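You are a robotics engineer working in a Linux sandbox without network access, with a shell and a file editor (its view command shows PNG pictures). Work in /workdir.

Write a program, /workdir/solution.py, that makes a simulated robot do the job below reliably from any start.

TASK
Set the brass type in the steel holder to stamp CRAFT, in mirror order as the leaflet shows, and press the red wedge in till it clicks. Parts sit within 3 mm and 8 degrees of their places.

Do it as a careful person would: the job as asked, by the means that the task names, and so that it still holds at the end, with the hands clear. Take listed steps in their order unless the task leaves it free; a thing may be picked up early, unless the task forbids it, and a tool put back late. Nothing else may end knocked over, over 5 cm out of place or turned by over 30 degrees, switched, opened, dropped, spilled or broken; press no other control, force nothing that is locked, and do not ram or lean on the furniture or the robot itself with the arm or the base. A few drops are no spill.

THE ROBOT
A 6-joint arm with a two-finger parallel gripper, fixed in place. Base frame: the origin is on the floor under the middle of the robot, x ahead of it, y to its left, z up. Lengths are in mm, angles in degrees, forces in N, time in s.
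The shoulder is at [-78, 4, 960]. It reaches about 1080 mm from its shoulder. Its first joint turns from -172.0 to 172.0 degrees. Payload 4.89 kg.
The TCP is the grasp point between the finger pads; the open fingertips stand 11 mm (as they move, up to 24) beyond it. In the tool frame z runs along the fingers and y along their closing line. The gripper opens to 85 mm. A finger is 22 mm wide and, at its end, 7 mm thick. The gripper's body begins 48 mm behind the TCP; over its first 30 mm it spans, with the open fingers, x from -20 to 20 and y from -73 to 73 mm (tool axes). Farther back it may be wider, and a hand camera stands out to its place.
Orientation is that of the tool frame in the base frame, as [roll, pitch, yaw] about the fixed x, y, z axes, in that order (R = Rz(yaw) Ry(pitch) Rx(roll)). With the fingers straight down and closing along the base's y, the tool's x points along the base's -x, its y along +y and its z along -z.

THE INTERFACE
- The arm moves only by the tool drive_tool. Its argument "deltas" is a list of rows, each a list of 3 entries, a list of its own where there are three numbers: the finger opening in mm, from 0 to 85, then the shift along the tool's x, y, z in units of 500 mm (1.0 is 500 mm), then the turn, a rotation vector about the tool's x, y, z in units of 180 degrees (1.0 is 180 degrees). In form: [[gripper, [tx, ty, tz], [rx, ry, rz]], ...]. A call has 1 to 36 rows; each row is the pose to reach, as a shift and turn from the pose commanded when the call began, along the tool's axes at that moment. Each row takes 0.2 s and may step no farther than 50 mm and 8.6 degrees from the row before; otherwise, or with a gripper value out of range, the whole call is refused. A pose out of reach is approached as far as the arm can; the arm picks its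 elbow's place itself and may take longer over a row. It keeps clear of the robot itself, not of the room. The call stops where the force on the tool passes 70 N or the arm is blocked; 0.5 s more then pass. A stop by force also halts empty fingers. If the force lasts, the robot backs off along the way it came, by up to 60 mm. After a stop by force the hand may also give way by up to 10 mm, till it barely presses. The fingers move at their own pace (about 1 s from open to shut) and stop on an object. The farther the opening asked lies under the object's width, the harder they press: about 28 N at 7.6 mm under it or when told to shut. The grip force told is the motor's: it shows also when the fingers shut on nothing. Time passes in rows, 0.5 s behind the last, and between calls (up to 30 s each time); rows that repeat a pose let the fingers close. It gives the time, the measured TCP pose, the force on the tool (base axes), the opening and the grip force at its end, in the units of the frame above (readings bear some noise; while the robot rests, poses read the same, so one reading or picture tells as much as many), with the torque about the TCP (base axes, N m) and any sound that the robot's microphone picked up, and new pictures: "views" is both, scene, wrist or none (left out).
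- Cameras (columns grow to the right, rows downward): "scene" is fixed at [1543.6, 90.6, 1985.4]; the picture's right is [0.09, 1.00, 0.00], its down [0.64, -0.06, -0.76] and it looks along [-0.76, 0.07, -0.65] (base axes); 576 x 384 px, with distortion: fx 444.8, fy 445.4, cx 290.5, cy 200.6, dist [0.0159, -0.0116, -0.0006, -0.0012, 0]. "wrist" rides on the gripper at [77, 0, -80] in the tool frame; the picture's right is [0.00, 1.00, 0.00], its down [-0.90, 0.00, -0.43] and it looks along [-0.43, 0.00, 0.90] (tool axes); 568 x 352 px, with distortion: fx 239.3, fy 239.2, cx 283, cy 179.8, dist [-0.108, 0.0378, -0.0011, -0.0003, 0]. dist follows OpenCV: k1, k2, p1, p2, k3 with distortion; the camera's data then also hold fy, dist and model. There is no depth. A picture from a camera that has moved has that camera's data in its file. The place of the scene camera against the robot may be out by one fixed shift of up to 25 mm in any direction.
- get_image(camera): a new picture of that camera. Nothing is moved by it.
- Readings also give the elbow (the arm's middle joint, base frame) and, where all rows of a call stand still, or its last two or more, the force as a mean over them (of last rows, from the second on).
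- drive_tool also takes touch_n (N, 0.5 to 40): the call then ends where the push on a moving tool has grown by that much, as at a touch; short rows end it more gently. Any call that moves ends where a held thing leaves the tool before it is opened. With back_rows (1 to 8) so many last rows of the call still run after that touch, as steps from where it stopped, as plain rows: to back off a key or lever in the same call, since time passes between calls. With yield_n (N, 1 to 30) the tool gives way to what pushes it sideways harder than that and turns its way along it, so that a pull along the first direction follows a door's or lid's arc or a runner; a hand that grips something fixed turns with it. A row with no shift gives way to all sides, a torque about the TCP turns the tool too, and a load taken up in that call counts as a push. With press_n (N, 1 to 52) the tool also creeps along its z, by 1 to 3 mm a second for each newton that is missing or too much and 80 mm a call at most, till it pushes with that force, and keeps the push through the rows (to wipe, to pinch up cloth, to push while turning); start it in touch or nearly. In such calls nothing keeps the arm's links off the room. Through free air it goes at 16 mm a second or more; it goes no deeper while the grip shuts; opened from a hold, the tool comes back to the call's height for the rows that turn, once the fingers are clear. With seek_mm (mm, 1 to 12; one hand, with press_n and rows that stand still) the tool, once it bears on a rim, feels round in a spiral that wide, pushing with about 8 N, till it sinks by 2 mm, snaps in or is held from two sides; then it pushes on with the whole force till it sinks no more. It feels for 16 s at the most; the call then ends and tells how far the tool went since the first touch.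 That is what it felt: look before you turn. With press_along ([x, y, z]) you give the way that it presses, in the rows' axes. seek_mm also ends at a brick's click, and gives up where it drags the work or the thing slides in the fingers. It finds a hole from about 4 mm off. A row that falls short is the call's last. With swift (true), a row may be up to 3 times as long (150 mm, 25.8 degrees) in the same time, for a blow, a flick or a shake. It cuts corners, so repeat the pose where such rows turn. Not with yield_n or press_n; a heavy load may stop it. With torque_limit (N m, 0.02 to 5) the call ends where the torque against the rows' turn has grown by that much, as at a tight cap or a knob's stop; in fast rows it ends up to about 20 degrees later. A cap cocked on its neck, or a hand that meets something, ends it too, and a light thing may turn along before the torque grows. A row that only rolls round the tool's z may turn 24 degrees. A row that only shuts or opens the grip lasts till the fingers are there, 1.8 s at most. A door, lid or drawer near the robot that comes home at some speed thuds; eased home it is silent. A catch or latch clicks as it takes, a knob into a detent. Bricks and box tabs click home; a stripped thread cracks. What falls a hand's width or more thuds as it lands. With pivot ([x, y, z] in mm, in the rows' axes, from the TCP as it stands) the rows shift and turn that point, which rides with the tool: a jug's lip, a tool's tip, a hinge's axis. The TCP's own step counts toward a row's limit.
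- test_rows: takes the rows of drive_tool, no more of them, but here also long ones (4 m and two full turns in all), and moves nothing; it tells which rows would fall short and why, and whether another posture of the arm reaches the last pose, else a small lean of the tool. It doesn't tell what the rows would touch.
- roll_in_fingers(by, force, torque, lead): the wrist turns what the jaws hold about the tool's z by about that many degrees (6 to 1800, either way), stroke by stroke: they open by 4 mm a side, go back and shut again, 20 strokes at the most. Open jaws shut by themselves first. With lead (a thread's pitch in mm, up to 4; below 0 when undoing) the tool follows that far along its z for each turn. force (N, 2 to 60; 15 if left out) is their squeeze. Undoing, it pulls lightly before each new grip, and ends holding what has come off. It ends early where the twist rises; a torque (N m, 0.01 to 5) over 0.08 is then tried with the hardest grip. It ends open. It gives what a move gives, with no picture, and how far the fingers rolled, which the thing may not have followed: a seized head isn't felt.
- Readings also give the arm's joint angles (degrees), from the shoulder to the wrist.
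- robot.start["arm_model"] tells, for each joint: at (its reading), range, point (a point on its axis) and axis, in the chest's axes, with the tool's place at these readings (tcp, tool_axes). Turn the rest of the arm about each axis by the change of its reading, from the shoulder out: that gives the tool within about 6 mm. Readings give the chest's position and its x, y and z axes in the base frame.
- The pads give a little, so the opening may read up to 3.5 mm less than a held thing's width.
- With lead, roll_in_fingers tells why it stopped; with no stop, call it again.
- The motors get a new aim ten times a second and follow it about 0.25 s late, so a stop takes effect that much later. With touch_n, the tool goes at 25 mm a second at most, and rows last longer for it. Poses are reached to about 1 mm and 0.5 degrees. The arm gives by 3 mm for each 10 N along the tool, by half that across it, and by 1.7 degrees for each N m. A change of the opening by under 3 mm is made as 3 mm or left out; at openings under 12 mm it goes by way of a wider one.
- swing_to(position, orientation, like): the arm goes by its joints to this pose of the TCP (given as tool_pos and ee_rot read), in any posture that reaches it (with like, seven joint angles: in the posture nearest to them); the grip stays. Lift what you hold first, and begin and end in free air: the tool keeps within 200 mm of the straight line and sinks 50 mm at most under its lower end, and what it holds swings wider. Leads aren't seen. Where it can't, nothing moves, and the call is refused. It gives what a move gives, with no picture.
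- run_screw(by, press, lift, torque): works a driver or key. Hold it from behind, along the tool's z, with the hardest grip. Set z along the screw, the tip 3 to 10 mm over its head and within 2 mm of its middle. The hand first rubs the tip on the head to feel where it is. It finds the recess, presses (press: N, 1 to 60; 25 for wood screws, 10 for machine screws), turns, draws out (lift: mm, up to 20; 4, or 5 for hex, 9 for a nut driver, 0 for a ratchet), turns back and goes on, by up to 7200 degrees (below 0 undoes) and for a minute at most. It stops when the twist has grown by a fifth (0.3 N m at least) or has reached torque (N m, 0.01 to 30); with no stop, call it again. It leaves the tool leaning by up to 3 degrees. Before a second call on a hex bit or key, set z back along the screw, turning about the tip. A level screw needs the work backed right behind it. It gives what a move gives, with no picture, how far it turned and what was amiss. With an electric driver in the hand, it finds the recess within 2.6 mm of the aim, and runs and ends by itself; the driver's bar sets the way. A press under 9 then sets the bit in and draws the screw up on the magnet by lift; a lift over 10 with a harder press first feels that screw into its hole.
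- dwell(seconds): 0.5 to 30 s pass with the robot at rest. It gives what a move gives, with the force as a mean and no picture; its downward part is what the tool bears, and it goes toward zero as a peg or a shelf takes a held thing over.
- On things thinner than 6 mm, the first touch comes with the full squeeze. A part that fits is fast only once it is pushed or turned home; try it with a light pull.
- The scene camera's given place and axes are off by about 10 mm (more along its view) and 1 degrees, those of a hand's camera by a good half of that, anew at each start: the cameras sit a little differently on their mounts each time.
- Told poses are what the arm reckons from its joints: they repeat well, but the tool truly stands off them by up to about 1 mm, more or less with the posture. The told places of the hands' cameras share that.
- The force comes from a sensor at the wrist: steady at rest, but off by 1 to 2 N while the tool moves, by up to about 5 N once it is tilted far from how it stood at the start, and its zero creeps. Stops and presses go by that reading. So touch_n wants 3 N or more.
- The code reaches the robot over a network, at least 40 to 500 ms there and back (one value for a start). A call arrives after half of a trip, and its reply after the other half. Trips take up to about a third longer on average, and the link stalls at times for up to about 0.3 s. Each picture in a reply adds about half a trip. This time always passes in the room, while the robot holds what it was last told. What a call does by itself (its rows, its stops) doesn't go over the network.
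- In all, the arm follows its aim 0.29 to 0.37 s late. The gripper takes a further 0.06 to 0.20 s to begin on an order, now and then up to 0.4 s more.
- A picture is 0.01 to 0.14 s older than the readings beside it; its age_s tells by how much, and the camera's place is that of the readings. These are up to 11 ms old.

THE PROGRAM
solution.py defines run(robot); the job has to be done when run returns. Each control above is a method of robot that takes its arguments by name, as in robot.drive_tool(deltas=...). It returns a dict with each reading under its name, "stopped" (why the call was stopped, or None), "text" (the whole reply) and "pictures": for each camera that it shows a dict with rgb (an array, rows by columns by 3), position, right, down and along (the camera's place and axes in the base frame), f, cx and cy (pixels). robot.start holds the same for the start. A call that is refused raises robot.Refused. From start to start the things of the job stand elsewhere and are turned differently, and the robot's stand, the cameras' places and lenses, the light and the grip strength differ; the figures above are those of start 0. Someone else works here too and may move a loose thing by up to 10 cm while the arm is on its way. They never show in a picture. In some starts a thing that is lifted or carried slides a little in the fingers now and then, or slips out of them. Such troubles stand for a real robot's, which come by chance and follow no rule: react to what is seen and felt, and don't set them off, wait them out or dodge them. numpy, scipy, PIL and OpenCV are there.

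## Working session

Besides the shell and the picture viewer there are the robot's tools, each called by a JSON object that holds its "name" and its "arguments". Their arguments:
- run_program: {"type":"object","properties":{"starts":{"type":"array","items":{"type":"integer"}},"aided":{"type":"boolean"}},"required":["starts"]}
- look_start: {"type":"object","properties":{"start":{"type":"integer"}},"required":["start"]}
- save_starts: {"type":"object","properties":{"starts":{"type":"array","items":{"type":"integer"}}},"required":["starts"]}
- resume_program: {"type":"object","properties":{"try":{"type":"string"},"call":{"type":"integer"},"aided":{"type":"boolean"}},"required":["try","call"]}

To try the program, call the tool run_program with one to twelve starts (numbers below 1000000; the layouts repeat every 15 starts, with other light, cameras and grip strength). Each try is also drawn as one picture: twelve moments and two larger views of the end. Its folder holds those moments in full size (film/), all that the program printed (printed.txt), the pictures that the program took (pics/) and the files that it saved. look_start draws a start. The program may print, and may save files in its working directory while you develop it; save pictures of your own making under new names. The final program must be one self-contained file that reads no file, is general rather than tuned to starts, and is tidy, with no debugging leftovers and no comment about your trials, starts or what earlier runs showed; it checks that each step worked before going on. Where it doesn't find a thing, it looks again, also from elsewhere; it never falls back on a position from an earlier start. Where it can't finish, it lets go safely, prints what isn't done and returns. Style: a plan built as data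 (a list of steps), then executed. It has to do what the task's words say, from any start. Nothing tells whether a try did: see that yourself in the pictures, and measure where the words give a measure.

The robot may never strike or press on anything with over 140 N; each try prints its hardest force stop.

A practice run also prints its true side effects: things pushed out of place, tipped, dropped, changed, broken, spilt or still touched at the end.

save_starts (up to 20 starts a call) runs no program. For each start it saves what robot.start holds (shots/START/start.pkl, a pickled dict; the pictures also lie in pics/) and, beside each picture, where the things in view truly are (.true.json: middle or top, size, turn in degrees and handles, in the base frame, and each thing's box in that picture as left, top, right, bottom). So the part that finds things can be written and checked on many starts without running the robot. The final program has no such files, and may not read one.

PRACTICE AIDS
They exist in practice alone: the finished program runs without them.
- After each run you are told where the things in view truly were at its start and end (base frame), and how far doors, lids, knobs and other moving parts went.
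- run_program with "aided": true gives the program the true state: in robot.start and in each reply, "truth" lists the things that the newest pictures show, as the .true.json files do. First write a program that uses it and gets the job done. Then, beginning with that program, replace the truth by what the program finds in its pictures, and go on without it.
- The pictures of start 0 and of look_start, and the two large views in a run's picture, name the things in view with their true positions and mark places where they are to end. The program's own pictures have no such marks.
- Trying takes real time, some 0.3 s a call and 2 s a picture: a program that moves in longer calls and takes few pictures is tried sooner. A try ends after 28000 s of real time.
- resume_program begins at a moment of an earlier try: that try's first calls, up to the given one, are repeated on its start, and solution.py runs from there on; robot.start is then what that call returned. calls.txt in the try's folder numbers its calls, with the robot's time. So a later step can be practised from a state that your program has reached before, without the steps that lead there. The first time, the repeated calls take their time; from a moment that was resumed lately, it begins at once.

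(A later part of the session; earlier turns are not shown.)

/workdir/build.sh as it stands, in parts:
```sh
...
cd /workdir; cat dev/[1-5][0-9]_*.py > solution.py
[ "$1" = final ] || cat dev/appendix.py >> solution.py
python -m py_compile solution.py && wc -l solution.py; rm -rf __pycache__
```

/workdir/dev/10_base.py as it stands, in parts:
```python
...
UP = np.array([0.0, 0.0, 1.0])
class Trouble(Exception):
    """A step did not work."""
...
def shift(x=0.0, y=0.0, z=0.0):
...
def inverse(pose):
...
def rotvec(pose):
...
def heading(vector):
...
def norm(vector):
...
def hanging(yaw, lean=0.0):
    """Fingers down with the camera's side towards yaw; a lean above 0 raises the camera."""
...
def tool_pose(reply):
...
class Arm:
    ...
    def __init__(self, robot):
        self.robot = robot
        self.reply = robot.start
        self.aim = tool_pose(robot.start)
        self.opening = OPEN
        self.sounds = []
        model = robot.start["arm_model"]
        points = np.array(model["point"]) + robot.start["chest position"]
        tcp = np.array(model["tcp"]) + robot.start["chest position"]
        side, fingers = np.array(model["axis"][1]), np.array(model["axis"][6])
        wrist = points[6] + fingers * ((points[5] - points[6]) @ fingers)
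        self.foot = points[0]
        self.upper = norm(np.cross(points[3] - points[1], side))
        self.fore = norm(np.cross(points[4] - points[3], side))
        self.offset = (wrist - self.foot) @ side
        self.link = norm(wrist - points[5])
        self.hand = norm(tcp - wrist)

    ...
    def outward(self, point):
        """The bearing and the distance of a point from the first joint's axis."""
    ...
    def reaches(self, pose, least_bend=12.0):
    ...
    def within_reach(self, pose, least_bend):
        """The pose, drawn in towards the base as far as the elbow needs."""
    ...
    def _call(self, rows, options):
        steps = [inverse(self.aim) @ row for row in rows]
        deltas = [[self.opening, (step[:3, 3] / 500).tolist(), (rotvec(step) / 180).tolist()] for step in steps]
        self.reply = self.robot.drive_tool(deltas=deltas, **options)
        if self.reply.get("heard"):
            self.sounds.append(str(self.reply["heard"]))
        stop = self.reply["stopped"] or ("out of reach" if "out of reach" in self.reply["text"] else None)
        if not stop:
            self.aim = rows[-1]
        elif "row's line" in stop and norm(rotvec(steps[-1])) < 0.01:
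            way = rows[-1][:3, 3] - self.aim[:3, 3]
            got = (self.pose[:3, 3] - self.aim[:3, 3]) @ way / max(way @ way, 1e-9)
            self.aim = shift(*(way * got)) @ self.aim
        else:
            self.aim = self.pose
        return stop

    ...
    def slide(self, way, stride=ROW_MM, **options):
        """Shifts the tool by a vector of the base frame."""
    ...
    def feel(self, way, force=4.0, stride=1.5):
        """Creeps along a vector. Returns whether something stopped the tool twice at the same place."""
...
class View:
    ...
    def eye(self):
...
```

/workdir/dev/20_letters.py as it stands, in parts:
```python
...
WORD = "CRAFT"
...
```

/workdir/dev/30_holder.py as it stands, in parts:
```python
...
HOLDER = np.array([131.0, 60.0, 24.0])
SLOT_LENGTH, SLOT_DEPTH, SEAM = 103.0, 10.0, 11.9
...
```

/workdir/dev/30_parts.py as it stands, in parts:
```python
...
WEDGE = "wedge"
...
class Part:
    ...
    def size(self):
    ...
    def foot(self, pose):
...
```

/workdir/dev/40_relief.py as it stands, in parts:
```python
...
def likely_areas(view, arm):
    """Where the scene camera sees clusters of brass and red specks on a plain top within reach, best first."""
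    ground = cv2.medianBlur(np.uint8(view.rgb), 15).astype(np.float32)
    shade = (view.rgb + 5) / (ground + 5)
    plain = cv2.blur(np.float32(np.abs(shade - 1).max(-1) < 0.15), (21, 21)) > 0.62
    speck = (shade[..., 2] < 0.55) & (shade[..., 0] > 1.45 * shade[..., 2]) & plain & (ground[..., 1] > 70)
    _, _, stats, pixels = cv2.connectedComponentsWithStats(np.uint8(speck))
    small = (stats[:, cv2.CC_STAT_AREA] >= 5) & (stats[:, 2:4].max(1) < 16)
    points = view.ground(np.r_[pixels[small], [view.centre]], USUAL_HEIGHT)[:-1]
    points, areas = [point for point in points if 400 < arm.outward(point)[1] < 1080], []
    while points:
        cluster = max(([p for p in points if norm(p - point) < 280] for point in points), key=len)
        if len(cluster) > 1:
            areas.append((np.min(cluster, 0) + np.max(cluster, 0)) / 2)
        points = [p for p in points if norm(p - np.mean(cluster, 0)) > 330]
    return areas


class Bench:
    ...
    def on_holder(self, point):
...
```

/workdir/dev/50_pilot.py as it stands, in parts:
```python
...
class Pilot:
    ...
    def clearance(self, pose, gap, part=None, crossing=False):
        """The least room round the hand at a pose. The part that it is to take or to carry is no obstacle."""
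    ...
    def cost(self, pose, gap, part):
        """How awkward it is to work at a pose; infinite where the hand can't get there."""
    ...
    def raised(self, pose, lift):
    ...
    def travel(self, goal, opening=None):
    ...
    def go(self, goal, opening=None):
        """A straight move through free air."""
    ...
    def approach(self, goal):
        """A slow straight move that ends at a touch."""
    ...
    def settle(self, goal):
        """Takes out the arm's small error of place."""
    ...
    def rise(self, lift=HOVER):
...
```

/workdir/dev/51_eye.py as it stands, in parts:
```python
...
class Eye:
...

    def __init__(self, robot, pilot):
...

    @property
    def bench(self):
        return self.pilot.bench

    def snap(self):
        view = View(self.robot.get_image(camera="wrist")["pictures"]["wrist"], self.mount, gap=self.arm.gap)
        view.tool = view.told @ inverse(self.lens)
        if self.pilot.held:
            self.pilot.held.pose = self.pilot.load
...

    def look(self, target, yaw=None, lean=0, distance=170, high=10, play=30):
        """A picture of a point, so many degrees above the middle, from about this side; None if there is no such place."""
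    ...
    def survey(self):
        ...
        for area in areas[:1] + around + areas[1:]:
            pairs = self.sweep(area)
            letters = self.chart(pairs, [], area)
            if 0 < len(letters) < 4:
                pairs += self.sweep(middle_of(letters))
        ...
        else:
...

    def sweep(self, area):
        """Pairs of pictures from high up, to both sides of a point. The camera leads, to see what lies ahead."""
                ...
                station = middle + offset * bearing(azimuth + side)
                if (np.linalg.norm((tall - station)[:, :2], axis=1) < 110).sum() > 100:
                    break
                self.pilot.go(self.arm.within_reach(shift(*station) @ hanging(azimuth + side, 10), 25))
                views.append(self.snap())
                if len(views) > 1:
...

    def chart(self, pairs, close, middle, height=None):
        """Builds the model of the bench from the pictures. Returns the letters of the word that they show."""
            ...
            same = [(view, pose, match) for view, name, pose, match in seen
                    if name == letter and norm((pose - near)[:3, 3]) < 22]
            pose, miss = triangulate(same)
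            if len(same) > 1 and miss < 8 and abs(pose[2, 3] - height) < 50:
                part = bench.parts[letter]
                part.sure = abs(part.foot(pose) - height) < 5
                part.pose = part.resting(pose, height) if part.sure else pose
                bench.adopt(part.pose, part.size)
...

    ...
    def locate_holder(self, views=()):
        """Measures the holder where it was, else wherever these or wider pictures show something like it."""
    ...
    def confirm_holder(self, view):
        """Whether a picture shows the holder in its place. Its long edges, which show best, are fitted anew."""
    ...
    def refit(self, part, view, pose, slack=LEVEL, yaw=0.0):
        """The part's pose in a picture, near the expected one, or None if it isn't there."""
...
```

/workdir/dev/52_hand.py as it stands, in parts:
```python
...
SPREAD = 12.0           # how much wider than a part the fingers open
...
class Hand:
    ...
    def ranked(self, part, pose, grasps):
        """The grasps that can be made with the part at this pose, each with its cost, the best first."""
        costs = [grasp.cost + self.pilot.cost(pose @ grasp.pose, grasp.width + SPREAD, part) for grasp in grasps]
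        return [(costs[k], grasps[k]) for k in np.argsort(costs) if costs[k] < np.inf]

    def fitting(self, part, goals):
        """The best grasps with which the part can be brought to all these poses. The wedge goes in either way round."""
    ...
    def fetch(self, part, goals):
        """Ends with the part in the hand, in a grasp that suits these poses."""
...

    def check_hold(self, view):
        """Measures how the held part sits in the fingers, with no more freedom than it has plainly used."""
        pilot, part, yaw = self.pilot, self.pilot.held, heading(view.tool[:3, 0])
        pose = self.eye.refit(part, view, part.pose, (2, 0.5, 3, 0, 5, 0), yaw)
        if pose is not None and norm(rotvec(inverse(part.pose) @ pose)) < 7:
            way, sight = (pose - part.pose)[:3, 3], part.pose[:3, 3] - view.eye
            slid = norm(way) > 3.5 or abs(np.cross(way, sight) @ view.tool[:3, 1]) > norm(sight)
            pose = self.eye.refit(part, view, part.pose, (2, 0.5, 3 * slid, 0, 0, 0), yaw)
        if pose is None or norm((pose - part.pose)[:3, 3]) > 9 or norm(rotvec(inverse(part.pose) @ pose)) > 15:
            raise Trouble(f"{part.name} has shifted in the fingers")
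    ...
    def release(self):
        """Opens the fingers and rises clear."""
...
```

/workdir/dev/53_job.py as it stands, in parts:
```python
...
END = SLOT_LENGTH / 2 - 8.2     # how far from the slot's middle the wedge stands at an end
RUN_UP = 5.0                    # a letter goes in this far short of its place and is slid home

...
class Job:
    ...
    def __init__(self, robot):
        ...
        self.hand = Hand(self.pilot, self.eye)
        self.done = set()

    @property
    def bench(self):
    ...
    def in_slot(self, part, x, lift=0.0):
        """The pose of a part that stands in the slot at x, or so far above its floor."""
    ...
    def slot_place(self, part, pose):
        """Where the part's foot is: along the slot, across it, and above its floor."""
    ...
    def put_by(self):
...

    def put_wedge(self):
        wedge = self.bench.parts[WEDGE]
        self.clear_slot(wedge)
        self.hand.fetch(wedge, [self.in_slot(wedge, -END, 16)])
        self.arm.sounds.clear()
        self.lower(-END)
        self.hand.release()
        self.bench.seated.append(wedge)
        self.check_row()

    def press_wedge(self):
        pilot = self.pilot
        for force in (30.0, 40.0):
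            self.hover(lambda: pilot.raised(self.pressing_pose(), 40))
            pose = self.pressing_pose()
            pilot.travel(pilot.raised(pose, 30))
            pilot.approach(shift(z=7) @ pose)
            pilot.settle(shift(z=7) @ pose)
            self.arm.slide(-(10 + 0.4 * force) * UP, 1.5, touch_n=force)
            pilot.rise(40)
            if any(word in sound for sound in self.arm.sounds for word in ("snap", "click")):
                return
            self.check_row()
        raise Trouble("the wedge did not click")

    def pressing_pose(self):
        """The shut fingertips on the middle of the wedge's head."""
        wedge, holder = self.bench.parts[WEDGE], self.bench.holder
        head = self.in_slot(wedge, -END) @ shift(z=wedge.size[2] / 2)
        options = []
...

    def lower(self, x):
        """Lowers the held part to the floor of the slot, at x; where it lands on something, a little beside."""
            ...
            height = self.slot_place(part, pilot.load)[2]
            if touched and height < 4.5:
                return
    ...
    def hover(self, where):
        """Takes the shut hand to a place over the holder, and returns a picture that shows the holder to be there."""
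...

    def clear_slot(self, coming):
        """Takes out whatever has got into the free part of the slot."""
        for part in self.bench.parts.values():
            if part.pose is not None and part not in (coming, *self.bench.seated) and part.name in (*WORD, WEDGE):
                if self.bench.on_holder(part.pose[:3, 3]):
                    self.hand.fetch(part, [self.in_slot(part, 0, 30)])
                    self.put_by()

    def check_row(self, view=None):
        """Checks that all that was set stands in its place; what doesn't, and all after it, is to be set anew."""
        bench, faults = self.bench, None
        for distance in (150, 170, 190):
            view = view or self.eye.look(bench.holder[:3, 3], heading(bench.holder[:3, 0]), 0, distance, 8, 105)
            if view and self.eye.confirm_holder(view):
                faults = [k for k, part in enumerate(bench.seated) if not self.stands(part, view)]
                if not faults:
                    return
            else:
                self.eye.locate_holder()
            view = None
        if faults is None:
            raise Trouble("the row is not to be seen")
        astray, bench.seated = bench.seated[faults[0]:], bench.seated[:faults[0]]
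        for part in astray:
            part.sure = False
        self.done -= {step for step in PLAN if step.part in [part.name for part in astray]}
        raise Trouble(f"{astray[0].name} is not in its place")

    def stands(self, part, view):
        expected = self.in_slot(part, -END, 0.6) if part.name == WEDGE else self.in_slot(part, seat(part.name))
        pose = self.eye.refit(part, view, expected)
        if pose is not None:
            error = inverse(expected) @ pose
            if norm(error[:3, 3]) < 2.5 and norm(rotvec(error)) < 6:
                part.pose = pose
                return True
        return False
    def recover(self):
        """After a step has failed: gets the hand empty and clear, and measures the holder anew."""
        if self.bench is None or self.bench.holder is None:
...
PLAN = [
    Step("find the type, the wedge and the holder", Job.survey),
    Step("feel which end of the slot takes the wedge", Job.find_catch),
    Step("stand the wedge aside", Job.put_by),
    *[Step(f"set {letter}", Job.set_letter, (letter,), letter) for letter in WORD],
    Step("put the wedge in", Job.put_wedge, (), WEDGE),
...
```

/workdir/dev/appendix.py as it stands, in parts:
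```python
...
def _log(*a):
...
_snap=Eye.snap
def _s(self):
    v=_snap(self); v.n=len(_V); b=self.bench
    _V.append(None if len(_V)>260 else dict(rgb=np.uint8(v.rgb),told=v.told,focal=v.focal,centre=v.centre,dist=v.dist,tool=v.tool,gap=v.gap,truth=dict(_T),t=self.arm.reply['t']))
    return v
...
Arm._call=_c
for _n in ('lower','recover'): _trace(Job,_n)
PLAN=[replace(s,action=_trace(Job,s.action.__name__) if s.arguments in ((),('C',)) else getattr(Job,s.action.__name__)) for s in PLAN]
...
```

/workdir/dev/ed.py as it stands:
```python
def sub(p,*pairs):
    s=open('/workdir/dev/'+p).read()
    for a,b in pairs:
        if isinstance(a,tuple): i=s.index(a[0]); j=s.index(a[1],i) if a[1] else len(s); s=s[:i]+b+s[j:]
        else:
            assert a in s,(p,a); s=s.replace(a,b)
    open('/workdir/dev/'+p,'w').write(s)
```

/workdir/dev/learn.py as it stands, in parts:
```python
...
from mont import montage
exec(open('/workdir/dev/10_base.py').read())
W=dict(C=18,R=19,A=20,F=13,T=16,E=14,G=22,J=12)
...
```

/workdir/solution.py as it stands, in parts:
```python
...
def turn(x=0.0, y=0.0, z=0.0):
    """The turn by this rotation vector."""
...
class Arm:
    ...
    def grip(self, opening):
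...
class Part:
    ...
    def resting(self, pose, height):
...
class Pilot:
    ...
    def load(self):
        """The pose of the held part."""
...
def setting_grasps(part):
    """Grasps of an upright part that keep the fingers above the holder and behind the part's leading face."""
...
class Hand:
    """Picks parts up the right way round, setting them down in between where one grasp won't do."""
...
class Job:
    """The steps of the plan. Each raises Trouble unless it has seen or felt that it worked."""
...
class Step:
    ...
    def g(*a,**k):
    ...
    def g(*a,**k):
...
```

```bash
cd /workdir && grep -h "refit [CRAFT] v[0-9]* hand" runs/01[67]_*/dev.log | python -c "
import sys,re,numpy as np
rows=[]
for i,l in enumerate(sys.stdin):
    m=re.search(r'v(\d+) hand q ([\d.]+) \(array\(\[(.*?)\]\), array\(\[(.*?)\]',l)
    if m: rows.append((m[1],*map(float,m[3].split(',')),*map(float,m[4].split(',')),float(m[2])))
first=[r[1:] for a,r in zip([('',)]+rows,rows) if a[0]!=r[0]]
A=np.array(first); np.set_printoptions(suppress=True,precision=1,linewidth=200)
print(len(A)); print('absx',np.percentile(abs(A[:,0]),[25,50,75,90,97]),'y',np.percentile(abs(A[:,1]),[25,50,75,90,97]),'z',np.percentile(A[:,2],[3,10,25,50,75,90,97]),'tilt',np.percentile(abs(A[:,4]),[50,75,90,97,100]),'q',np.percentile(A[:,6],[0,10,50]).tolist())
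print(A[np.hypot(A[:,0],A[:,2])>2][:,[0,2,4]].tolist())
"
python - <<'EOF'
exec(open('/workdir/dev/ed.py').read())
sub('10_base.py',
 ("        self.aim = tool_pose(robot.start)\n","        self.pose = self.aim = tool_pose(robot.start)\n"),
 ('''    @property
    def pose(self):
        return tool_pose(self.reply)

''',''),
 ("""        self.reply = self.robot.drive_tool(deltas=deltas, **options)
""","""        self.reply = self.robot.drive_tool(deltas=deltas, **options)
        self.pose = tool_pose(self.reply)
"""))
sub('51_eye.py',
 ("        view.tool = view.told @ inverse(self.lens)\n","        view.tool = self.arm.pose = view.told @ inverse(self.lens)\n"),
 ("norm((pose - near)[:3, 3]) < 22]","norm((pose - near)[:3, 3]) < 35]"),
 ("if len(same) > 1 and miss < 8 and","if len(same) > 1 and miss < 18 and"),
 ("                part.sure = abs(part.foot(pose) - height) < 5\n","                part.sure = miss < 5 and abs(part.foot(pose) - height) < 5\n"),
 ("""                if (np.linalg.norm((tall - station)[:, :2], axis=1) < 110).sum() > 100:
                    break
                self.pilot.go(self.arm.within_reach(shift(*station) @ hanging(azimuth + side, 10), 25))
""","""                pose = self.arm.within_reach(shift(*station) @ hanging(azimuth + side, 10), 25)
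                if not self.arm.reaches(pose) or (np.linalg.norm((tall - station)[:, :2], axis=1) < 110).sum() > 100:
                    break
                self.pilot.go(pose)
"""),
 ("""            pairs = self.sweep(area)
            letters = self.chart(pairs, [], area)
""","""            pairs = self.sweep(area)
            letters = self.chart(pairs, [], area) if pairs else []
"""))
sub('40_relief.py',
 ("    points, areas = [point for point in points if 400 < arm.outward(point)[1] < 1080], []\n",
  "    points = [point for point in points if abs(arm.outward(point)[0]) < 130 and 400 < arm.outward(point)[1] < 1080]\n    areas = []\n"))
sub('52_hand.py',
 (('    def check_hold(self, view):','        if pose is None or norm((pose - part.pose)[:3, 3]) > 9'),'''    def check_hold(self, view):
        """Measures how the held part sits in the fingers. The wedge's outline doesn't tell how deep it sits."""
        pilot, part, yaw = self.pilot, self.pilot.held, heading(view.tool[:3, 0])
        pose = self.eye.refit(part, view, part.pose, (2, 0.5, 3, 0, 5, 0), yaw)
        if pose is not None and norm(rotvec(inverse(part.pose) @ pose)) < 7:
            slid = part.name != WEDGE and norm((pose - part.pose)[:3, 3]) > 2
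            pose = self.eye.refit(part, view, part.pose, (2, 0.5, 3 * slid, 0, 0, 0), yaw)
'''),
 ('''        costs = [grasp.cost + self.pilot.cost(pose @ grasp.pose, grasp.width + SPREAD, part) for grasp in grasps]
        return [(costs[k], grasps[k]) for k in np.argsort(costs) if costs[k] < np.inf]
''','''        costs = [grasp.cost + self.pilot.cost(pose @ grasp.pose, grasp.width + SPREAD, part) for grasp in grasps]
        return [(costs[k], grasps[k]) for k in np.argsort(costs)
                if costs[k] < np.inf and self.pilot.clearance(pose @ grasps[k].pose, grasps[k].width, part) > 0.5]
'''))
sub('53_job.py',
 ("        self.done = set()\n","        self.done = set()\n        self.locked = False\n"),
 (('    def put_wedge(self):','    def pressing_pose('),'''    def put_wedge(self):
        wedge, last = self.bench.parts[WEDGE], self.bench.parts[WORD[-1]]
        self.clear_slot(wedge)
        self.hand.fetch(wedge, [self.in_slot(wedge, x, 16) for x in (-END, -SHOULDER)])
        self.gauge()
        self.arm.sounds.clear()
        row_end = self.slot_place(last, last.pose)[0] - last.size[0] / 2
        self.lower((row_end - SLOT_LENGTH / 2) / 2 - 0.3)
        self.hand.release()
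        self.bench.seated.append(wedge)
        self.check_row()

    def press_wedge(self):
        pilot = self.pilot
        for force in (30.0, 40.0):
            self.hover(lambda: pilot.raised(self.pressing_pose(), 40))
            pose = self.pressing_pose()
            pilot.travel(pilot.raised(pose, 30))
            pilot.approach(shift(z=7) @ pose)
            pilot.settle(shift(z=7) @ pose)
            self.arm.slide(-(10 + 0.4 * force) * UP, 1.5, touch_n=force)
            self.locked = any(word in sound for sound in self.arm.sounds for word in ("snap", "click"))
            pilot.rise(40)
            if self.locked:
                return
            self.check_row()
        raise Trouble("the wedge did not click")

'''),
 ('''    def lower(self, x):''','''    def gauge(self):
        """Touches the held part down on the holder's top, to learn how deep it sits in the fingers."""
        pilot, part = self.pilot, self.pilot.held
        self.hover(lambda: pilot.raised(self.in_slot(part, -SHOULDER) @ pilot.grasp.pose, 42))
        pilot.approach(self.in_slot(part, -SHOULDER, SLOT_DEPTH + 7) @ pilot.grasp.pose)
        if not pilot.feel(-14 * UP, 3.0, 0.6):
            raise Trouble(f"{part.name} did not meet the holder's top")
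        higher = SLOT_DEPTH - self.slot_place(part, pilot.load)[2]
        pilot.grasp = replace(pilot.grasp, pose=shift(z=-higher) @ pilot.grasp.pose)
        pilot.rise(20)

    def lower(self, x):'''),
 ("RUN_UP = 5.0                    #","SHOULDER = (SLOT_LENGTH + HOLDER[0]) / 4    # the middle of the top beyond the slot's end\nRUN_UP = 6.0                    #"),
 ("if touched and height < 4.5:","if touched and height < SLOT_DEPTH / 2:"),
 (('    def clear_slot(self, coming):','    def stands('),'''    def clear_slot(self, coming):
        """Takes out whatever has got into the free part of the slot, from the wedge's end on."""
        loose = [part for part in map(self.bench.parts.get, (*WORD, WEDGE))
                 if part.pose is not None and part not in (coming, *self.bench.seated)]
        for part in sorted(loose, key=lambda part: self.slot_place(part, part.pose)[0]):
            if self.bench.on_holder(part.pose[:3, 3]):
                self.hand.fetch(part, [self.in_slot(part, 0, 30)])
                self.put_by()

    def check_row(self, view=None):
        if astray := self.review(view):
            raise Trouble(f"{astray[0].name} is not in its place")

    def review(self, view=None):
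        """The first part that doesn't stand where it was set, and all after it. They are to be set anew."""
        bench, faults = self.bench, None
        for distance in (150, 170, 190):
            view = view or self.eye.look(bench.holder[:3, 3], heading(bench.holder[:3, 0]), 0, distance, 8, 105)
            if view and self.eye.confirm_holder(view):
                faults = [k for k, part in enumerate(bench.seated) if not self.stands(part, view)]
                if not faults:
                    return []
            else:
                self.eye.locate_holder()
            view = None
        if faults is None:
            raise Trouble("the row is not to be seen")
        astray = bench.seated[faults[0]:]
        if not self.locked:
            del bench.seated[faults[0]:]
            self.done -= {step for step in PLAN if step.part in [part.name for part in astray]}
            for part in astray:
                part.sure = False
        return astray

'''),
 ('''        """After a step has failed: gets the hand empty and clear, and measures the holder anew."""''',
  '''        """After a step has failed: gets the hand empty and clear, and looks the holder and the row over."""'''),
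 ("""        self.put_by()
        self.eye.locate_holder()
""","""        self.put_by()
        self.eye.locate_holder()
        if self.bench.seated:
            self.review()
"""))
sub('appendix.py',
 ("    v=_snap(self); v.n=len(_V); b=self.bench\n","    p0=self.arm.pose; v=_snap(self); v.n=len(_V); b=self.bench\n    d=(inverse(p0)@v.tool)\n    if norm(d[:3,3])>0.7: _log('DRIFT v%d'%v.n,d[:3,3],rotvec(d))\n"),
 ("for _n in ('lower','recover')","for _n in ('lower','recover','gauge')"))
EOF
./build.sh
```

```text
86
absx [0.3 0.8 1.3 1.9 2.6] y [0.3 0.7 1.  1.4 1.6] z [-2.5 -1.2 -0.8 -0.3  0.2  0.5  1.4] tilt [1.7 2.8 4.4 5.6 8.4] q [0.832, 0.924, 0.9595]
[[-1.4, 1.6, 2.2], [3.2, -7.5, -8.4], [1.9, -0.9, 0.9], [1.8, -1.0, 1.6], [-0.6, -2.3, -5.9], [-0.6, -2.1, 3.6], [2.2, 0.7, -3.4], [-0.6, -2.7, -1.3], [-2.0, -0.1, 0.3], [-2.7, 0.2, 3.5], [-2.2, 1.2, 2.5], [-2.6, -1.2, -0.2], [-2.0, -0.3, 2.8], [-1.8, -1.1, -1.2], [-3.5, 4.3, 3.6], [0.5, -2.7, 0.1], [0.2, -2.2, 0.1], [2.4, 2.4, -4.8]]
1865 solution.py
```

```bash
cd /workdir && for d in runs/01[67]_*; do grep -A12 "slipped out" $d/dev.log | grep "examine" | sed "s|^|$(basename $d) |" | cut -c1-170; done | head -30; grep -h "examine" runs/01[67]_*/dev.log | grep -v "examine wedge" | cut -c1-170 | head -40
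```

```text
016_start1  602.9       examine C [197.2 850.4 752. ] -> True [[161.  878.4 751.9] yaw 79.0 tilt 0.0]TRUE [161.0, 878.0, 752.0] yaw 79.0 tilt 0
016_start12  230.6       examine wedge [ 708.5 -283.3  755.3] -> False [[ 708.5 -283.3  755.3] yaw 94.2 tilt 2.6]TRUE [779.0, -213.0, 748.0] yaw 169.0 tilt 90
016_start4  388.4       examine R [186.9 634.6 753.7] -> True [[179.6 646.5 753.7] yaw -157.1 tilt 0.0]TRUE [180.0, 647.0, 752.0] yaw -157.0 tilt 0
017_start10  585.9       examine A [382.2 616.1 752. ] -> False [[382.2 616.1 752. ] yaw -57.0 tilt 0.1]TRUE [371.0, 647.0, 750.0] yaw 178.0 tilt 90
017_start10  716.0       examine A [363.6 632.4 752. ] -> False [[363.6 632.4 752. ] yaw -0.5 tilt 0.2]TRUE [387.0, 672.0, 751.0] yaw -13.0 tilt 90
017_start14  302.7       examine wedge [264.2 832.6 754.2] -> False [[264.2 832.6 754.2] yaw 97.2 tilt 0.0]TRUE [219.0, 832.0, 751.0] yaw -12.0 tilt 90
017_start15  507.1       examine F [447.7 625.9 752.3] -> True [[448.4 626.9 752.3] yaw -33.0 tilt 0.0]TRUE [448.0, 626.0, 752.0] yaw -33.0 tilt 0
017_start20 1190.3       examine T [ 816.6 -285.8  752.6] -> True [[ 801.8 -289.3  752.6] yaw 153.3 tilt 0.0]TRUE [801.0, -289.0, 752.0] yaw 153.0 tilt 0
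 602.9       examine C [197.2 850.4 752. ] -> True [[161.  878.4 751.9] yaw 79.0 tilt 0.0]TRUE [161.0, 878.0, 752.0] yaw 79.0 tilt 0
 352.2       examine C [317.7 710.1 750.7] -> True [[319.4 709.  750.5] yaw 179.6 tilt 0.0]TRUE [318.0, 709.0, 752.0] yaw 180.0 tilt 0
 469.9       examine A [422.3 650.1 750.5] -> True [[422.4 650.1 750.5] yaw -30.2 tilt 0.0]TRUE [421.0, 650.0, 752.0] yaw -30.0 tilt 0
 380.0       examine C [ 710.3 -207.3  752.3] -> True [[ 710.6 -207.1  752.1] yaw 150.5 tilt 0.0]TRUE [710.0, -207.0, 752.0] yaw 150.0 tilt 0
 508.3       examine A [ 905.8 -312.6  752. ] -> True [[ 905.3 -313.   752.1] yaw -150.0 tilt 0.0]TRUE [905.0, -313.0, 752.0] yaw -150.0 tilt 0
 585.9       examine F [977.7 -84.8 752.1] -> True [[1031.5  -78.7  752.1] yaw 14.1 tilt 0.0]TRUE [1031.0, -79.0, 752.0] yaw 14.0 tilt 0
 313.9       examine C [444.5 712.5 753.5] -> True [[444.2 711.8 753.7] yaw 149.4 tilt 0.0]TRUE [445.0, 712.0, 752.0] yaw 150.0 tilt 0
 388.4       examine R [186.9 634.6 753.7] -> True [[179.6 646.5 753.7] yaw -157.1 tilt 0.0]TRUE [180.0, 647.0, 752.0] yaw -157.0 tilt 0
 550.9       examine T [309.1 697.7 753.6] -> True [[309.2 697.6 753.7] yaw 59.8 tilt 0.0]TRUE [310.0, 698.0, 752.0] yaw 60.0 tilt 0
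 355.3       examine C [212.9 586.7 752. ] -> True [[244.4 592.1 751.5] yaw 111.0 tilt 90.0]TRUE [245.0, 592.0, 751.0] yaw 111.0 tilt 90
 421.4       examine C [283.6 584.5 756.3] -> True [[281.5 589.7 751.5] yaw 126.0 tilt 90.0]TRUE [282.0, 589.0, 751.0] yaw 128.0 tilt 90
 473.2       examine C [306.6 586.9 751.6] -> True [[306.6 587.4 752. ] yaw 149.3 tilt 0.0]TRUE [307.0, 587.0, 752.0] yaw 150.0 tilt 0
 585.9       examine A [382.2 616.1 752. ] -> False [[382.2 616.1 752. ] yaw -57.0 tilt 0.1]TRUE [371.0, 647.0, 750.0] yaw 178.0 tilt 90
 634.4       examine A [365.9 649.4 750.5] -> True [[369.9 647.3 751.5] yaw -164.9 tilt 90.0]TRUE [371.0, 647.0, 750.0] yaw 178.0 tilt 90
 685.0       examine A [365.3 632.6 754.4] -> True [[363.8 632.6 752. ] yaw -0.2 tilt 0.0]TRUE [364.0, 632.0, 752.0] yaw 0.0 tilt 0
 716.0       examine A [363.6 632.4 752. ] -> False [[363.6 632.4 752. ] yaw -0.5 tilt 0.2]TRUE [387.0, 672.0, 751.0] yaw -13.0 tilt 90
 806.4       examine A [380.6 668.  750.5] -> True [[385.8 672.2 751.5] yaw 168.1 tilt 90.0]TRUE [387.0, 672.0, 751.0] yaw -13.0 tilt 90
 857.7       examine A [365.4 632.9 752.4] -> True [[362.3 632.4 752. ] yaw 89.9 tilt 0.0]TRUE [363.0, 632.0, 752.0] yaw 90.0 tilt 0
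 617.4       examine C [276.8 928.1 750.7] -> True [[277.2 927.2 750.7] yaw -145.3 tilt 0.0]TRUE [279.0, 927.0, 752.0] yaw -146.0 tilt 0
 659.1       examine C [349.1 843.7 750.8] -> True [[347.8 842.9 750.7] yaw -150.8 tilt 0.0]TRUE [350.0, 843.0, 752.0] yaw -150.0 tilt 0
 360.6       examine R [267.3 589.8 752.3] -> False [[267.3 589.8 752.3] yaw -178.3 tilt 0.0]TRUE [366.0, 579.0, 752.0] yaw -178.0 tilt 0
 386.6       examine R [355.  580.7 770.3] -> True [[365.4 579.7 752.3] yaw -178.2 tilt 0.0]TRUE [366.0, 579.0, 752.0] yaw -178.0 tilt 0
 507.1       examine F [447.7 625.9 752.3] -> True [[448.4 626.9 752.3] yaw -33.0 tilt 0.0]TRUE [448.0, 626.0, 752.0] yaw -33.0 tilt 0
 295.6       examine C [151.8 883.4 752.1] -> False [[151.8 883.4 752.1] yaw 81.5 tilt 0.0]TRUE [184.0, 825.0, 752.0] yaw 86.0 tilt 0
 323.2       examine C [177.6 830.1 770.1] -> True [[182.9 825.1 752.1] yaw 85.7 tilt 0.0]TRUE [184.0, 825.0, 752.0] yaw 86.0 tilt 0
 431.7       examine A [ 905.2 -391.9  752.1] -> False [[ 905.2 -391.9  752.1] yaw -122.5 tilt 0.0]TRUE [809.0, -417.0, 752.0] yaw -124.0 tilt 0
 466.1       examine A [ 817.2 -402.   770.1] -> True [[ 810.1 -417.   752.1] yaw -123.8 tilt 0.0]TRUE [809.0, -417.0, 752.0] yaw -124.0 tilt 0
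1100.0       examine F [ 707.2 -242.6  752.4] -> True [[ 706.5 -244.5  752.6] yaw 59.0 tilt 0.0]TRUE [706.0, -245.0, 752.0] yaw 60.0 tilt 0
1190.3       examine T [ 816.6 -285.8  752.6] -> True [[ 801.8 -289.3  752.6] yaw 153.3 tilt 0.0]TRUE [801.0, -289.0, 752.0] yaw 153.0 tilt 0
 369.2       examine C [413.8 620.2 752.4] -> True [[413.5 619.1 752.5] yaw -150.6 tilt 0.0]TRUE [414.0, 619.0, 752.0] yaw -150.0 tilt 0
 410.5       examine A [ 691.  -142.5  751.7] -> False [[ 691.  -142.5  751.7] yaw -93.4 tilt 0.0]TRUE [662.0, -74.0, 752.0] yaw -95.0 tilt 0
 434.3       examine A [660.7 -80.5 769.7] -> True [[660.6 -73.5 751.7] yaw -95.1 tilt 0.0]TRUE [662.0, -74.0, 752.0] yaw -95.0 tilt 0
```

```bash
cd /workdir && cat build.sh && cat > dev/inject.py <<'EOF'


# ---- practice-only fault injection
import json as _js
_LAY={268:1,419:11,835:12,792:2,348:3,367:4,385:6,876:8,875:9,410:10,270:14,551:0,862:5,896:7}
_FAULTS=[]
_run2=run
def run(robot):
    t=[t for t in robot.start.get('truth',[]) if t['name']=='type holder']
    lay=_LAY.get(int(t[0]['centre'][0]),13) if t else -1
    _FAULTS[:]=_js.load(open('/workdir/dev/faults.json')).get(str(lay),[])
    _run2(robot)
def _take(*key):
    for f in _FAULTS:
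        if f[:len(key)]==list(key): _FAULTS.remove(f); _log('INJECT',f); return f
_lower=Job.lower
def _l(self,x):
    p=self.pilot; part=p.held; tag=part.name if self.bench.seated or part.name!=WEDGE else 'probe'
    f=_take('drop',tag)
    if f:   # dx, dy, height above the slot's floor, tilt
        p.travel(p.raised(self.in_slot(part,x)@p.grasp.pose,45))
        goal=self.bench.holder@shift(x+f[2],f[3],f[4])@turn(y=f[5],z=f[6] if len(f)>6 else 0)@p.grasp.pose
        p.go(p.arm.within_reach(goal,12)); self.arm.grip(45); self.arm.grip(45)
        part.pose,part.sure,p.held=part.resting(p.load,self.bench.height),False,None
        raise Trouble('injected drop')
    f=_take('board',tag)
    if f:
        c=np.array(_T['type board']['centre'])+[f[2],f[3],f[4]]
        pose=shift(*c)@hanging(self.arm.outward(c)[0]+150,f[5])
        p.travel(shift(z=40)@pose); p.go(pose); self.arm.grip(45); self.arm.grip(45)
        part.pose,part.sure,p.held=part.resting(p.load,self.bench.height),False,None
        raise Trouble('injected drop')
    _lower(self,x)
Job.lower=_l
_fetch=Hand.fetch
def _f(self,part,goals):
    p=self.pilot; b=self.bench
    f=_take('holder',part.name) if b.seated else None
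    if f:   # push the holder sideways near one end with the shut fingers
        at=b.holder@shift(f[2],f[3]*45,8)@hanging(0)
        if not p.arm.reaches(at): at=at@turn(z=180)
        p.travel(shift(z=60)@at,0); p.go(at); p.arm.slide(-f[3]*f[4]*b.holder[:3,1],3); p.rise(60)
    f=_take('slide',part.name) if b.seated else None
    if f:   # drag the last letter back
        last=b.seated[-1]; g=setting_grasps(last)[0]; at=last.pose@g.pose
        p.travel(shift(z=50)@at,34); p.go(at); self.arm.grip(0); self.arm.slide(-f[2]*b.holder[:3,0],2); self.arm.grip(34); p.rise(50)
    _fetch(self,part,goals)
Hand.fetch=_f
EOF
cat > dev/faults.json <<'EOF'
{"1":[["drop","R",-10,0,45,0],["drop","wedge",10,0,60,0]],
 "3":[["drop","A",-15,8,50,25],["slide","wedge",9]],
 "4":[["board","C",10,10,75,20],["holder","F",-40,1,45]],
 "9":[["drop","probe",-20,6,50,0,30],["drop","T",25,0,60,0]],
 "6":[["board","probe",-10,20,80,0],["drop","F",-10,0,45,0,80]],
 "11":[["drop","C",-30,0,45,35],["holder","wedge",0,-1,25]]}
EOF
./build.sh && cat dev/inject.py >> solution.py
```

```text
#!/bin/bash
cd /workdir; cat dev/[1-5][0-9]_*.py > solution.py
[ "$1" = final ] || cat dev/appendix.py >> solution.py
python -m py_compile solution.py && wc -l solution.py; rm -rf __pycache__
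1865 solution.py
```

{"name": "run_program", "arguments": {"starts": [31,33,34,39,36,41,20], "aided": true}}

```text
start 31: the program ran to its end; ended at 2918 s after 1285 calls; force stops 0; side effects: none; picture: runs/018_start31/film.png
truly, at the start (base frame, mm): type holder middle [268.0, 764.0, 752.0], turned 5.0 degrees; letter c type middle [152.0, 883.0, 752.0], turned 84.0 degrees; letter r type middle [218.0, 903.0, 752.0], turned -148.0 degrees; letter a type middle [197.0, 618.0, 752.0], turned 144.0 degrees; letter f type middle [69.0, 568.0, 752.0], turned -31.0 degrees; letter t type middle [242.0, 667.0, 752.0], turned 176.0 degrees; locking wedge middle [366.0, 656.0, 748.0], turned -142.0 degrees
truly, at the end (base frame, mm): type holder middle [269.0, 764.0, 752.0], turned 5.0 degrees; letter c type middle [312.0, 767.0, 766.0], turned 5.0 degrees; letter r type middle [215.0, 862.0, 749.0], turned -180.0 degrees; letter a type middle [197.0, 618.0, 752.0], turned 144.0 degrees; letter f type middle [69.0, 568.0, 752.0], turned -31.0 degrees; letter t type middle [242.0, 667.0, 752.0], turned 176.0 degrees; locking wedge middle [322.0, 665.0, 755.0], turned -30.0 degrees; letter j type middle [118.0, 815.0, 762.0], turned 0.0 degrees; type board middle [95.0, 740.0, 747.0], turned 0.0 degrees; letter g type middle [72.0, 765.0, 762.0], turned -180.0 degrees; letter e type middle [72.0, 715.0, 762.0], turned 0.0 degrees; leaflet middle [239.0, 1049.0, 873.0], turned 0.0 degrees; cracked strap middle [594.0, 964.0, 746.0], turned 8.0 degrees
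Could not set R: injected drop.
Could not set R: R can't be taken the right way round.
Could not set R: R is not to be seen.
Could not set R: R is not to be seen.
Could not set R: R is not to be seen.
Could not set R: R is not to be seen.
Could not set R: R is not to be seen.
Could not set R: R is not to be seen.
Could not set R: R is not to be seen.
Could not set R: R is not to be seen.
Could not set R: R is not to be seen.
Could not set R: R is not to be seen.
Could not set R: R is not to be seen.
Could not set R: R is not to be seen.
Not done: set R; set A; set F; set T; put the wedge in; press the wedge till it clicks; look the work over.

start 33: the program ran to its end; ended at 3534 s after 1685 calls; force stops 0; side effects: none; picture: runs/018_start33/film.png
truly, at the start (base frame, mm): type holder middle [348.0, 737.0, 752.0], turned 128.0 degrees; letter c type middle [186.0, 566.0, 752.0], turned -47.0 degrees; letter r type middle [233.0, 597.0, 752.0], turned 7.0 degrees; letter a type middle [482.0, 758.0, 752.0], turned 64.0 degrees; letter f type middle [414.0, 609.0, 752.0], turned 60.0 degrees; letter t type middle [499.0, 673.0, 752.0], turned 131.0 degrees; locking wedge middle [312.0, 610.0, 748.0], turned 54.0 degrees; letter e type middle [172.0, 715.0, 762.0], turned 0.0 degrees; letter g type middle [172.0, 765.0, 762.0], turned -180.0 degrees; type board middle [195.0, 740.0, 747.0], turned 0.0 degrees; letter j type middle [218.0, 815.0, 762.0], turned 0.0 degrees
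truly, at the end (base frame, mm): type holder middle [347.0, 737.0, 752.0], turned 128.0 degrees; letter c type middle [321.0, 771.0, 766.0], turned 128.0 degrees; letter r type middle [332.0, 756.0, 766.0], turned 128.0 degrees; letter a type middle [344.0, 741.0, 766.0], turned 128.0 degrees; letter f type middle [355.0, 727.0, 766.0], turned 127.0 degrees; letter t type middle [363.0, 716.0, 766.0], turned 127.0 degrees; locking wedge middle [374.0, 702.0, 769.0], turned 126.0 degrees; type board middle [195.0, 740.0, 747.0], turned 0.0 degrees; letter e type middle [172.0, 715.0, 762.0], turned 0.0 degrees; letter g type middle [172.0, 765.0, 762.0], turned -180.0 degrees; leaflet middle [401.0, 980.0, 873.0], turned -1.0 degrees; cracked strap middle [694.0, 964.0, 746.0], turned 8.0 degrees
Could not set A: injected drop.
Could not set A: A can't be taken the right way round.
Could not set A: A can't be taken the right way round.
Could not set A: A can't be taken the right way round.
Could not set A: A can't be taken the right way round.
Could not set A: A can't be taken the right way round.
Could not set A: A can't be taken the right way round.
Could not put the wedge in: wedge does not go into the slot.
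CRAFT is set and the wedge has clicked.

start 34: the program ran to its end; ended at 2525 s after 1274 calls; force stops 0; side effects: none; picture: runs/018_start34/film.png
truly, at the start (base frame, mm): type holder middle [367.0, 844.0, 752.0], turned 102.0 degrees; letter c type middle [468.0, 811.0, 752.0], turned -126.0 degrees; letter r type middle [188.0, 635.0, 752.0], turned -126.0 degrees; letter a type middle [332.0, 741.0, 752.0], turned 28.0 degrees; letter f type middle [371.0, 636.0, 752.0], turned -153.0 degrees; letter t type middle [275.0, 804.0, 752.0], turned 97.0 degrees; locking wedge middle [400.0, 706.0, 748.0], turned -90.0 degrees; letter e type middle [172.0, 765.0, 762.0], turned 0.0 degrees; letter g type middle [172.0, 815.0, 762.0], turned -180.0 degrees; type board middle [195.0, 790.0, 747.0], turned 0.0 degrees; letter j type middle [218.0, 865.0, 762.0], turned 0.0 degrees
truly, at the end (base frame, mm): type holder middle [392.0, 855.0, 752.0], turned 126.0 degrees; letter c type middle [367.0, 890.0, 766.0], turned 126.0 degrees; letter r type middle [378.0, 875.0, 766.0], turned 126.0 degrees; letter a type middle [389.0, 859.0, 766.0], turned 125.0 degrees; letter f type middle [400.0, 845.0, 766.0], turned 125.0 degrees; letter t type middle [408.0, 833.0, 766.0], turned 125.0 degrees; locking wedge middle [327.0, 680.0, 755.0], turned 150.0 degrees; leaflet middle [390.0, 1053.0, 873.0], turned -5.0 degrees; type board middle [195.0, 790.0, 747.0], turned 0.0 degrees; letter g type middle [172.0, 815.0, 762.0], turned 180.0 degrees; letter e type middle [172.0, 765.0, 762.0], turned 0.0 degrees; cracked strap middle [694.0, 1014.0, 746.0], turned 8.0 degrees; scrap tray middle [800.0, 1010.0, 752.0], turned 0.0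 degrees
Could not set C: injected drop.
Could not set R: R has shifted in the fingers.
Could not put the wedge in: the holder does not stay put.
Could not put the wedge in: the holder does not stay put.
Could not put the wedge in: the holder does not stay put.
Could not put the wedge in: the holder does not stay put.
Could not put the wedge in: the holder does not stay put.
Could not put the wedge in: the holder does not stay put.
Could not put the wedge in: the holder does not stay put.
Could not put the wedge in: the holder does not stay put.
Could not put the wedge in: the holder does not stay put.
Could not put the wedge in: the holder does not stay put.
Could not put the wedge in: the holder does not stay put.
Could not put the wedge in: the holder does not stay put.
Not done: put the wedge in; press the wedge till it clicks; look the work over.

start 39: the program ran to its end; ended at 1018 s after 506 calls; force stops 0; side effects: none; picture: runs/018_start39/film.png
truly, at the start (base frame, mm): type holder middle [875.0, -337.0, 752.0], turned -91.0 degrees; letter c type middle [851.0, -234.0, 752.0], turned -92.0 degrees; letter r type middle [703.0, -82.0, 752.0], turned -72.0 degrees; letter a type middle [790.0, -411.0, 752.0], turned -177.0 degrees; letter f type middle [684.0, -269.0, 752.0], turned 28.0 degrees; letter t type middle [787.0, -272.0, 752.0], turned 39.0 degrees; locking wedge middle [703.0, -187.0, 748.0], turned -2.0 degrees
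truly, at the end (base frame, mm): type holder middle [875.0, -338.0, 752.0], turned -91.0 degrees; letter c type middle [874.0, -381.0, 766.0], turned -91.0 degrees; letter r type middle [874.0, -363.0, 766.0], turned -91.0 degrees; letter a type middle [875.0, -343.0, 766.0], turned -91.0 degrees; letter f type middle [875.0, -326.0, 766.0], turned -91.0 degrees; letter t type middle [875.0, -312.0, 766.0], turned -91.0 degrees; locking wedge middle [875.0, -294.0, 769.0], turned 89.0 degrees; letter j type middle [915.0, -118.0, 762.0], turned -90.0 degrees; leaflet middle [1103.0, -247.0, 873.0], turned -92.0 degrees; type board middle [840.0, -95.0, 747.0], turned -90.0 degrees; letter g type middle [865.0, -72.0, 762.0], turned 90.0 degrees; letter e type middle [815.0, -72.0, 762.0], turned -90.0 degrees; cracked strap middle [1064.0, -594.0, 746.0], turned -82.0 degrees; scrap tray middle [1060.0, -700.0, 752.0], turned -90.0 degrees
Could not feel which end of the slot takes the wedge: injected drop.
Could not set T: injected drop.
CRAFT is set and the wedge has clicked.

start 36: the program ran to its end; ended at 922 s after 500 calls; force stops 0; side effects: none; picture: runs/018_start36/film.png
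truly, at the start (base frame, mm): type holder middle [385.0, 774.0, 752.0], turned -169.0 degrees; letter c type middle [269.0, 710.0, 752.0], turned -73.0 degrees; letter r type middle [357.0, 666.0, 752.0], turned -132.0 degrees; letter a type middle [139.0, 868.0, 752.0], turned -10.0 degrees; letter f type middle [405.0, 691.0, 752.0], turned 94.0 degrees; letter t type middle [304.0, 615.0, 752.0], turned -165.0 degrees; locking wedge middle [541.0, 694.0, 748.0], turned 63.0 degrees; letter e type middle [172.0, 715.0, 762.0], turned 0.0 degrees
truly, at the end (base frame, mm): type holder middle [384.0, 773.0, 752.0], turned -169.0 degrees; letter c type middle [342.0, 765.0, 766.0], turned -169.0 degrees; letter r type middle [360.0, 769.0, 766.0], turned -169.0 degrees; letter a type middle [380.0, 772.0, 766.0], turned -169.0 degrees; letter f type middle [396.0, 775.0, 766.0], turned -169.0 degrees; letter t type middle [410.0, 778.0, 766.0], turned -169.0 degrees; locking wedge middle [427.0, 781.0, 769.0], turned -169.0 degrees; letter j type middle [218.0, 815.0, 762.0], turned 0.0 degrees; leaflet middle [385.0, 1003.0, 873.0], turned -5.0 degrees; type board middle [195.0, 740.0, 747.0], turned 0.0 degrees; letter g type middle [172.0, 765.0, 762.0], turned -180.0 degrees; letter e type middle [172.0, 715.0, 762.0], turned 0.0 degrees; cracked strap middle [694.0, 964.0, 746.0], turned 8.0 degrees; scrap tray middle [800.0, 960.0, 752.0], turned 0.0 degrees
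Could not feel which end of the slot takes the wedge: injected drop.
Could not set F: injected drop.
CRAFT is set and the wedge has clicked.

start 41: the program ran to its end; ended at 1463 s after 723 calls; force stops 0; side effects: none; picture: runs/018_start41/film.png
truly, at the start (base frame, mm): type holder middle [419.0, 825.0, 752.0], turned -11.0 degrees; letter c type middle [432.0, 897.0, 752.0], turned 120.0 degrees; letter r type middle [422.0, 635.0, 752.0], turned -176.0 degrees; letter a type middle [218.0, 912.0, 752.0], turned 71.0 degrees; letter f type middle [367.0, 737.0, 752.0], turned -129.0 degrees; letter t type middle [355.0, 667.0, 752.0], turned -93.0 degrees; locking wedge middle [460.0, 715.0, 748.0], turned -139.0 degrees; letter e type middle [205.0, 770.0, 762.0], turned -4.0 degrees; type board middle [230.0, 793.0, 747.0], turned -4.0 degrees; letter g type middle [208.0, 820.0, 762.0], turned 176.0 degrees
truly, at the end (base frame, mm): type holder middle [419.0, 825.0, 752.0], turned -10.0 degrees; letter c type middle [429.0, 719.0, 751.0], turned 68.0 degrees; letter r type middle [422.0, 635.0, 752.0], turned -176.0 degrees; letter f type middle [367.0, 737.0, 752.0], turned -129.0 degrees; letter t type middle [355.0, 667.0, 752.0], turned -93.0 degrees; locking wedge middle [455.0, 713.0, 755.0], turned -167.0 degrees; type board middle [230.0, 793.0, 747.0], turned -4.0 degrees; leaflet middle [444.0, 1066.0, 873.0], turned -5.0 degrees; letter g type middle [208.0, 820.0, 762.0], turned 176.0 degrees; letter e type middle [205.0, 770.0, 762.0], turned -4.0 degrees; cracked strap middle [744.0, 1014.0, 746.0], turned 8.0 degrees
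Could not feel which end of the slot takes the wedge: wedge slipped out of the fingers.
Could not set C: injected drop.
Could not set C: C is not to be seen.
Could not set C: C is not to be seen.
Could not set C: C is not to be seen.
Could not set C: C is not to be seen.
Could not set C: C is not to be seen.
Could not set C: C is not to be seen.
Could not set C: C is not to be seen.
Could not set C: C is not to be seen.
Could not set C: C is not to be seen.
Could not set C: C is not to be seen.
Could not set C: C is not to be seen.
Could not set C: C is not to be seen.
Not done: set C; set R; set A; set F; set T; put the wedge in; press the wedge till it clicks; look the work over.

start 20: the program ran to its end; ended at 3034 s after 1354 calls; force stops 0; side effects: none; picture: runs/018_start20/film.png
truly, at the start (base frame, mm): type holder middle [862.0, -250.0, 752.0], turned 86.0 degrees; letter c type middle [932.0, -361.0, 752.0], turned 118.0 degrees; letter r type middle [781.0, -358.0, 752.0], turned -22.0 degrees; letter a type middle [662.0, -225.0, 752.0], turned 11.0 degrees; letter f type middle [941.0, -21.0, 752.0], turned 148.0 degrees; letter t type middle [740.0, -300.0, 752.0], turned -127.0 degrees; locking wedge middle [746.0, -233.0, 748.0], turned -89.0 degrees
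truly, at the end (base frame, mm): type holder middle [862.0, -250.0, 752.0], turned 86.0 degrees; letter c type middle [865.0, -207.0, 766.0], turned 86.0 degrees; letter r type middle [781.0, -358.0, 752.0], turned -22.0 degrees; letter a type middle [662.0, -225.0, 752.0], turned 11.0 degrees; letter t type middle [740.0, -300.0, 752.0], turned -127.0 degrees; locking wedge middle [765.0, -227.0, 755.0], turned 60.0 degrees; leaflet middle [1075.0, -259.0, 873.0], turned -88.0 degrees; type board middle [840.0, -95.0, 747.0], turned -90.0 degrees; letter g type middle [865.0, -72.0, 762.0], turned 90.0 degrees; cracked strap middle [1064.0, -594.0, 746.0], turned -82.0 degrees
Could not set R: R can't be taken the right way round.
Could not set R: R can't be taken the right way round.
Could not set R: R can't be taken the right way round.
Could not set R: R can't be taken the right way round.
Could not set R: R can't be taken the right way round.
Could not set R: R can't be taken the right way round.
Could not set R: R can't be taken the right way round.
Could not set R: R can't be taken the right way round.
Could not set R: R can't be taken the right way round.
Could not set R: R can't be taken the right way round.
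Could not set R: R can't be taken the right way round.
Could not set R: R can't be taken the right way round.
Could not set R: R can't be taken the right way round.
Could not set R: R can't be taken the right way round.
Not done: set R; set A; set F; set T; put the wedge in; press the wedge till it clicks; look the work over.
```

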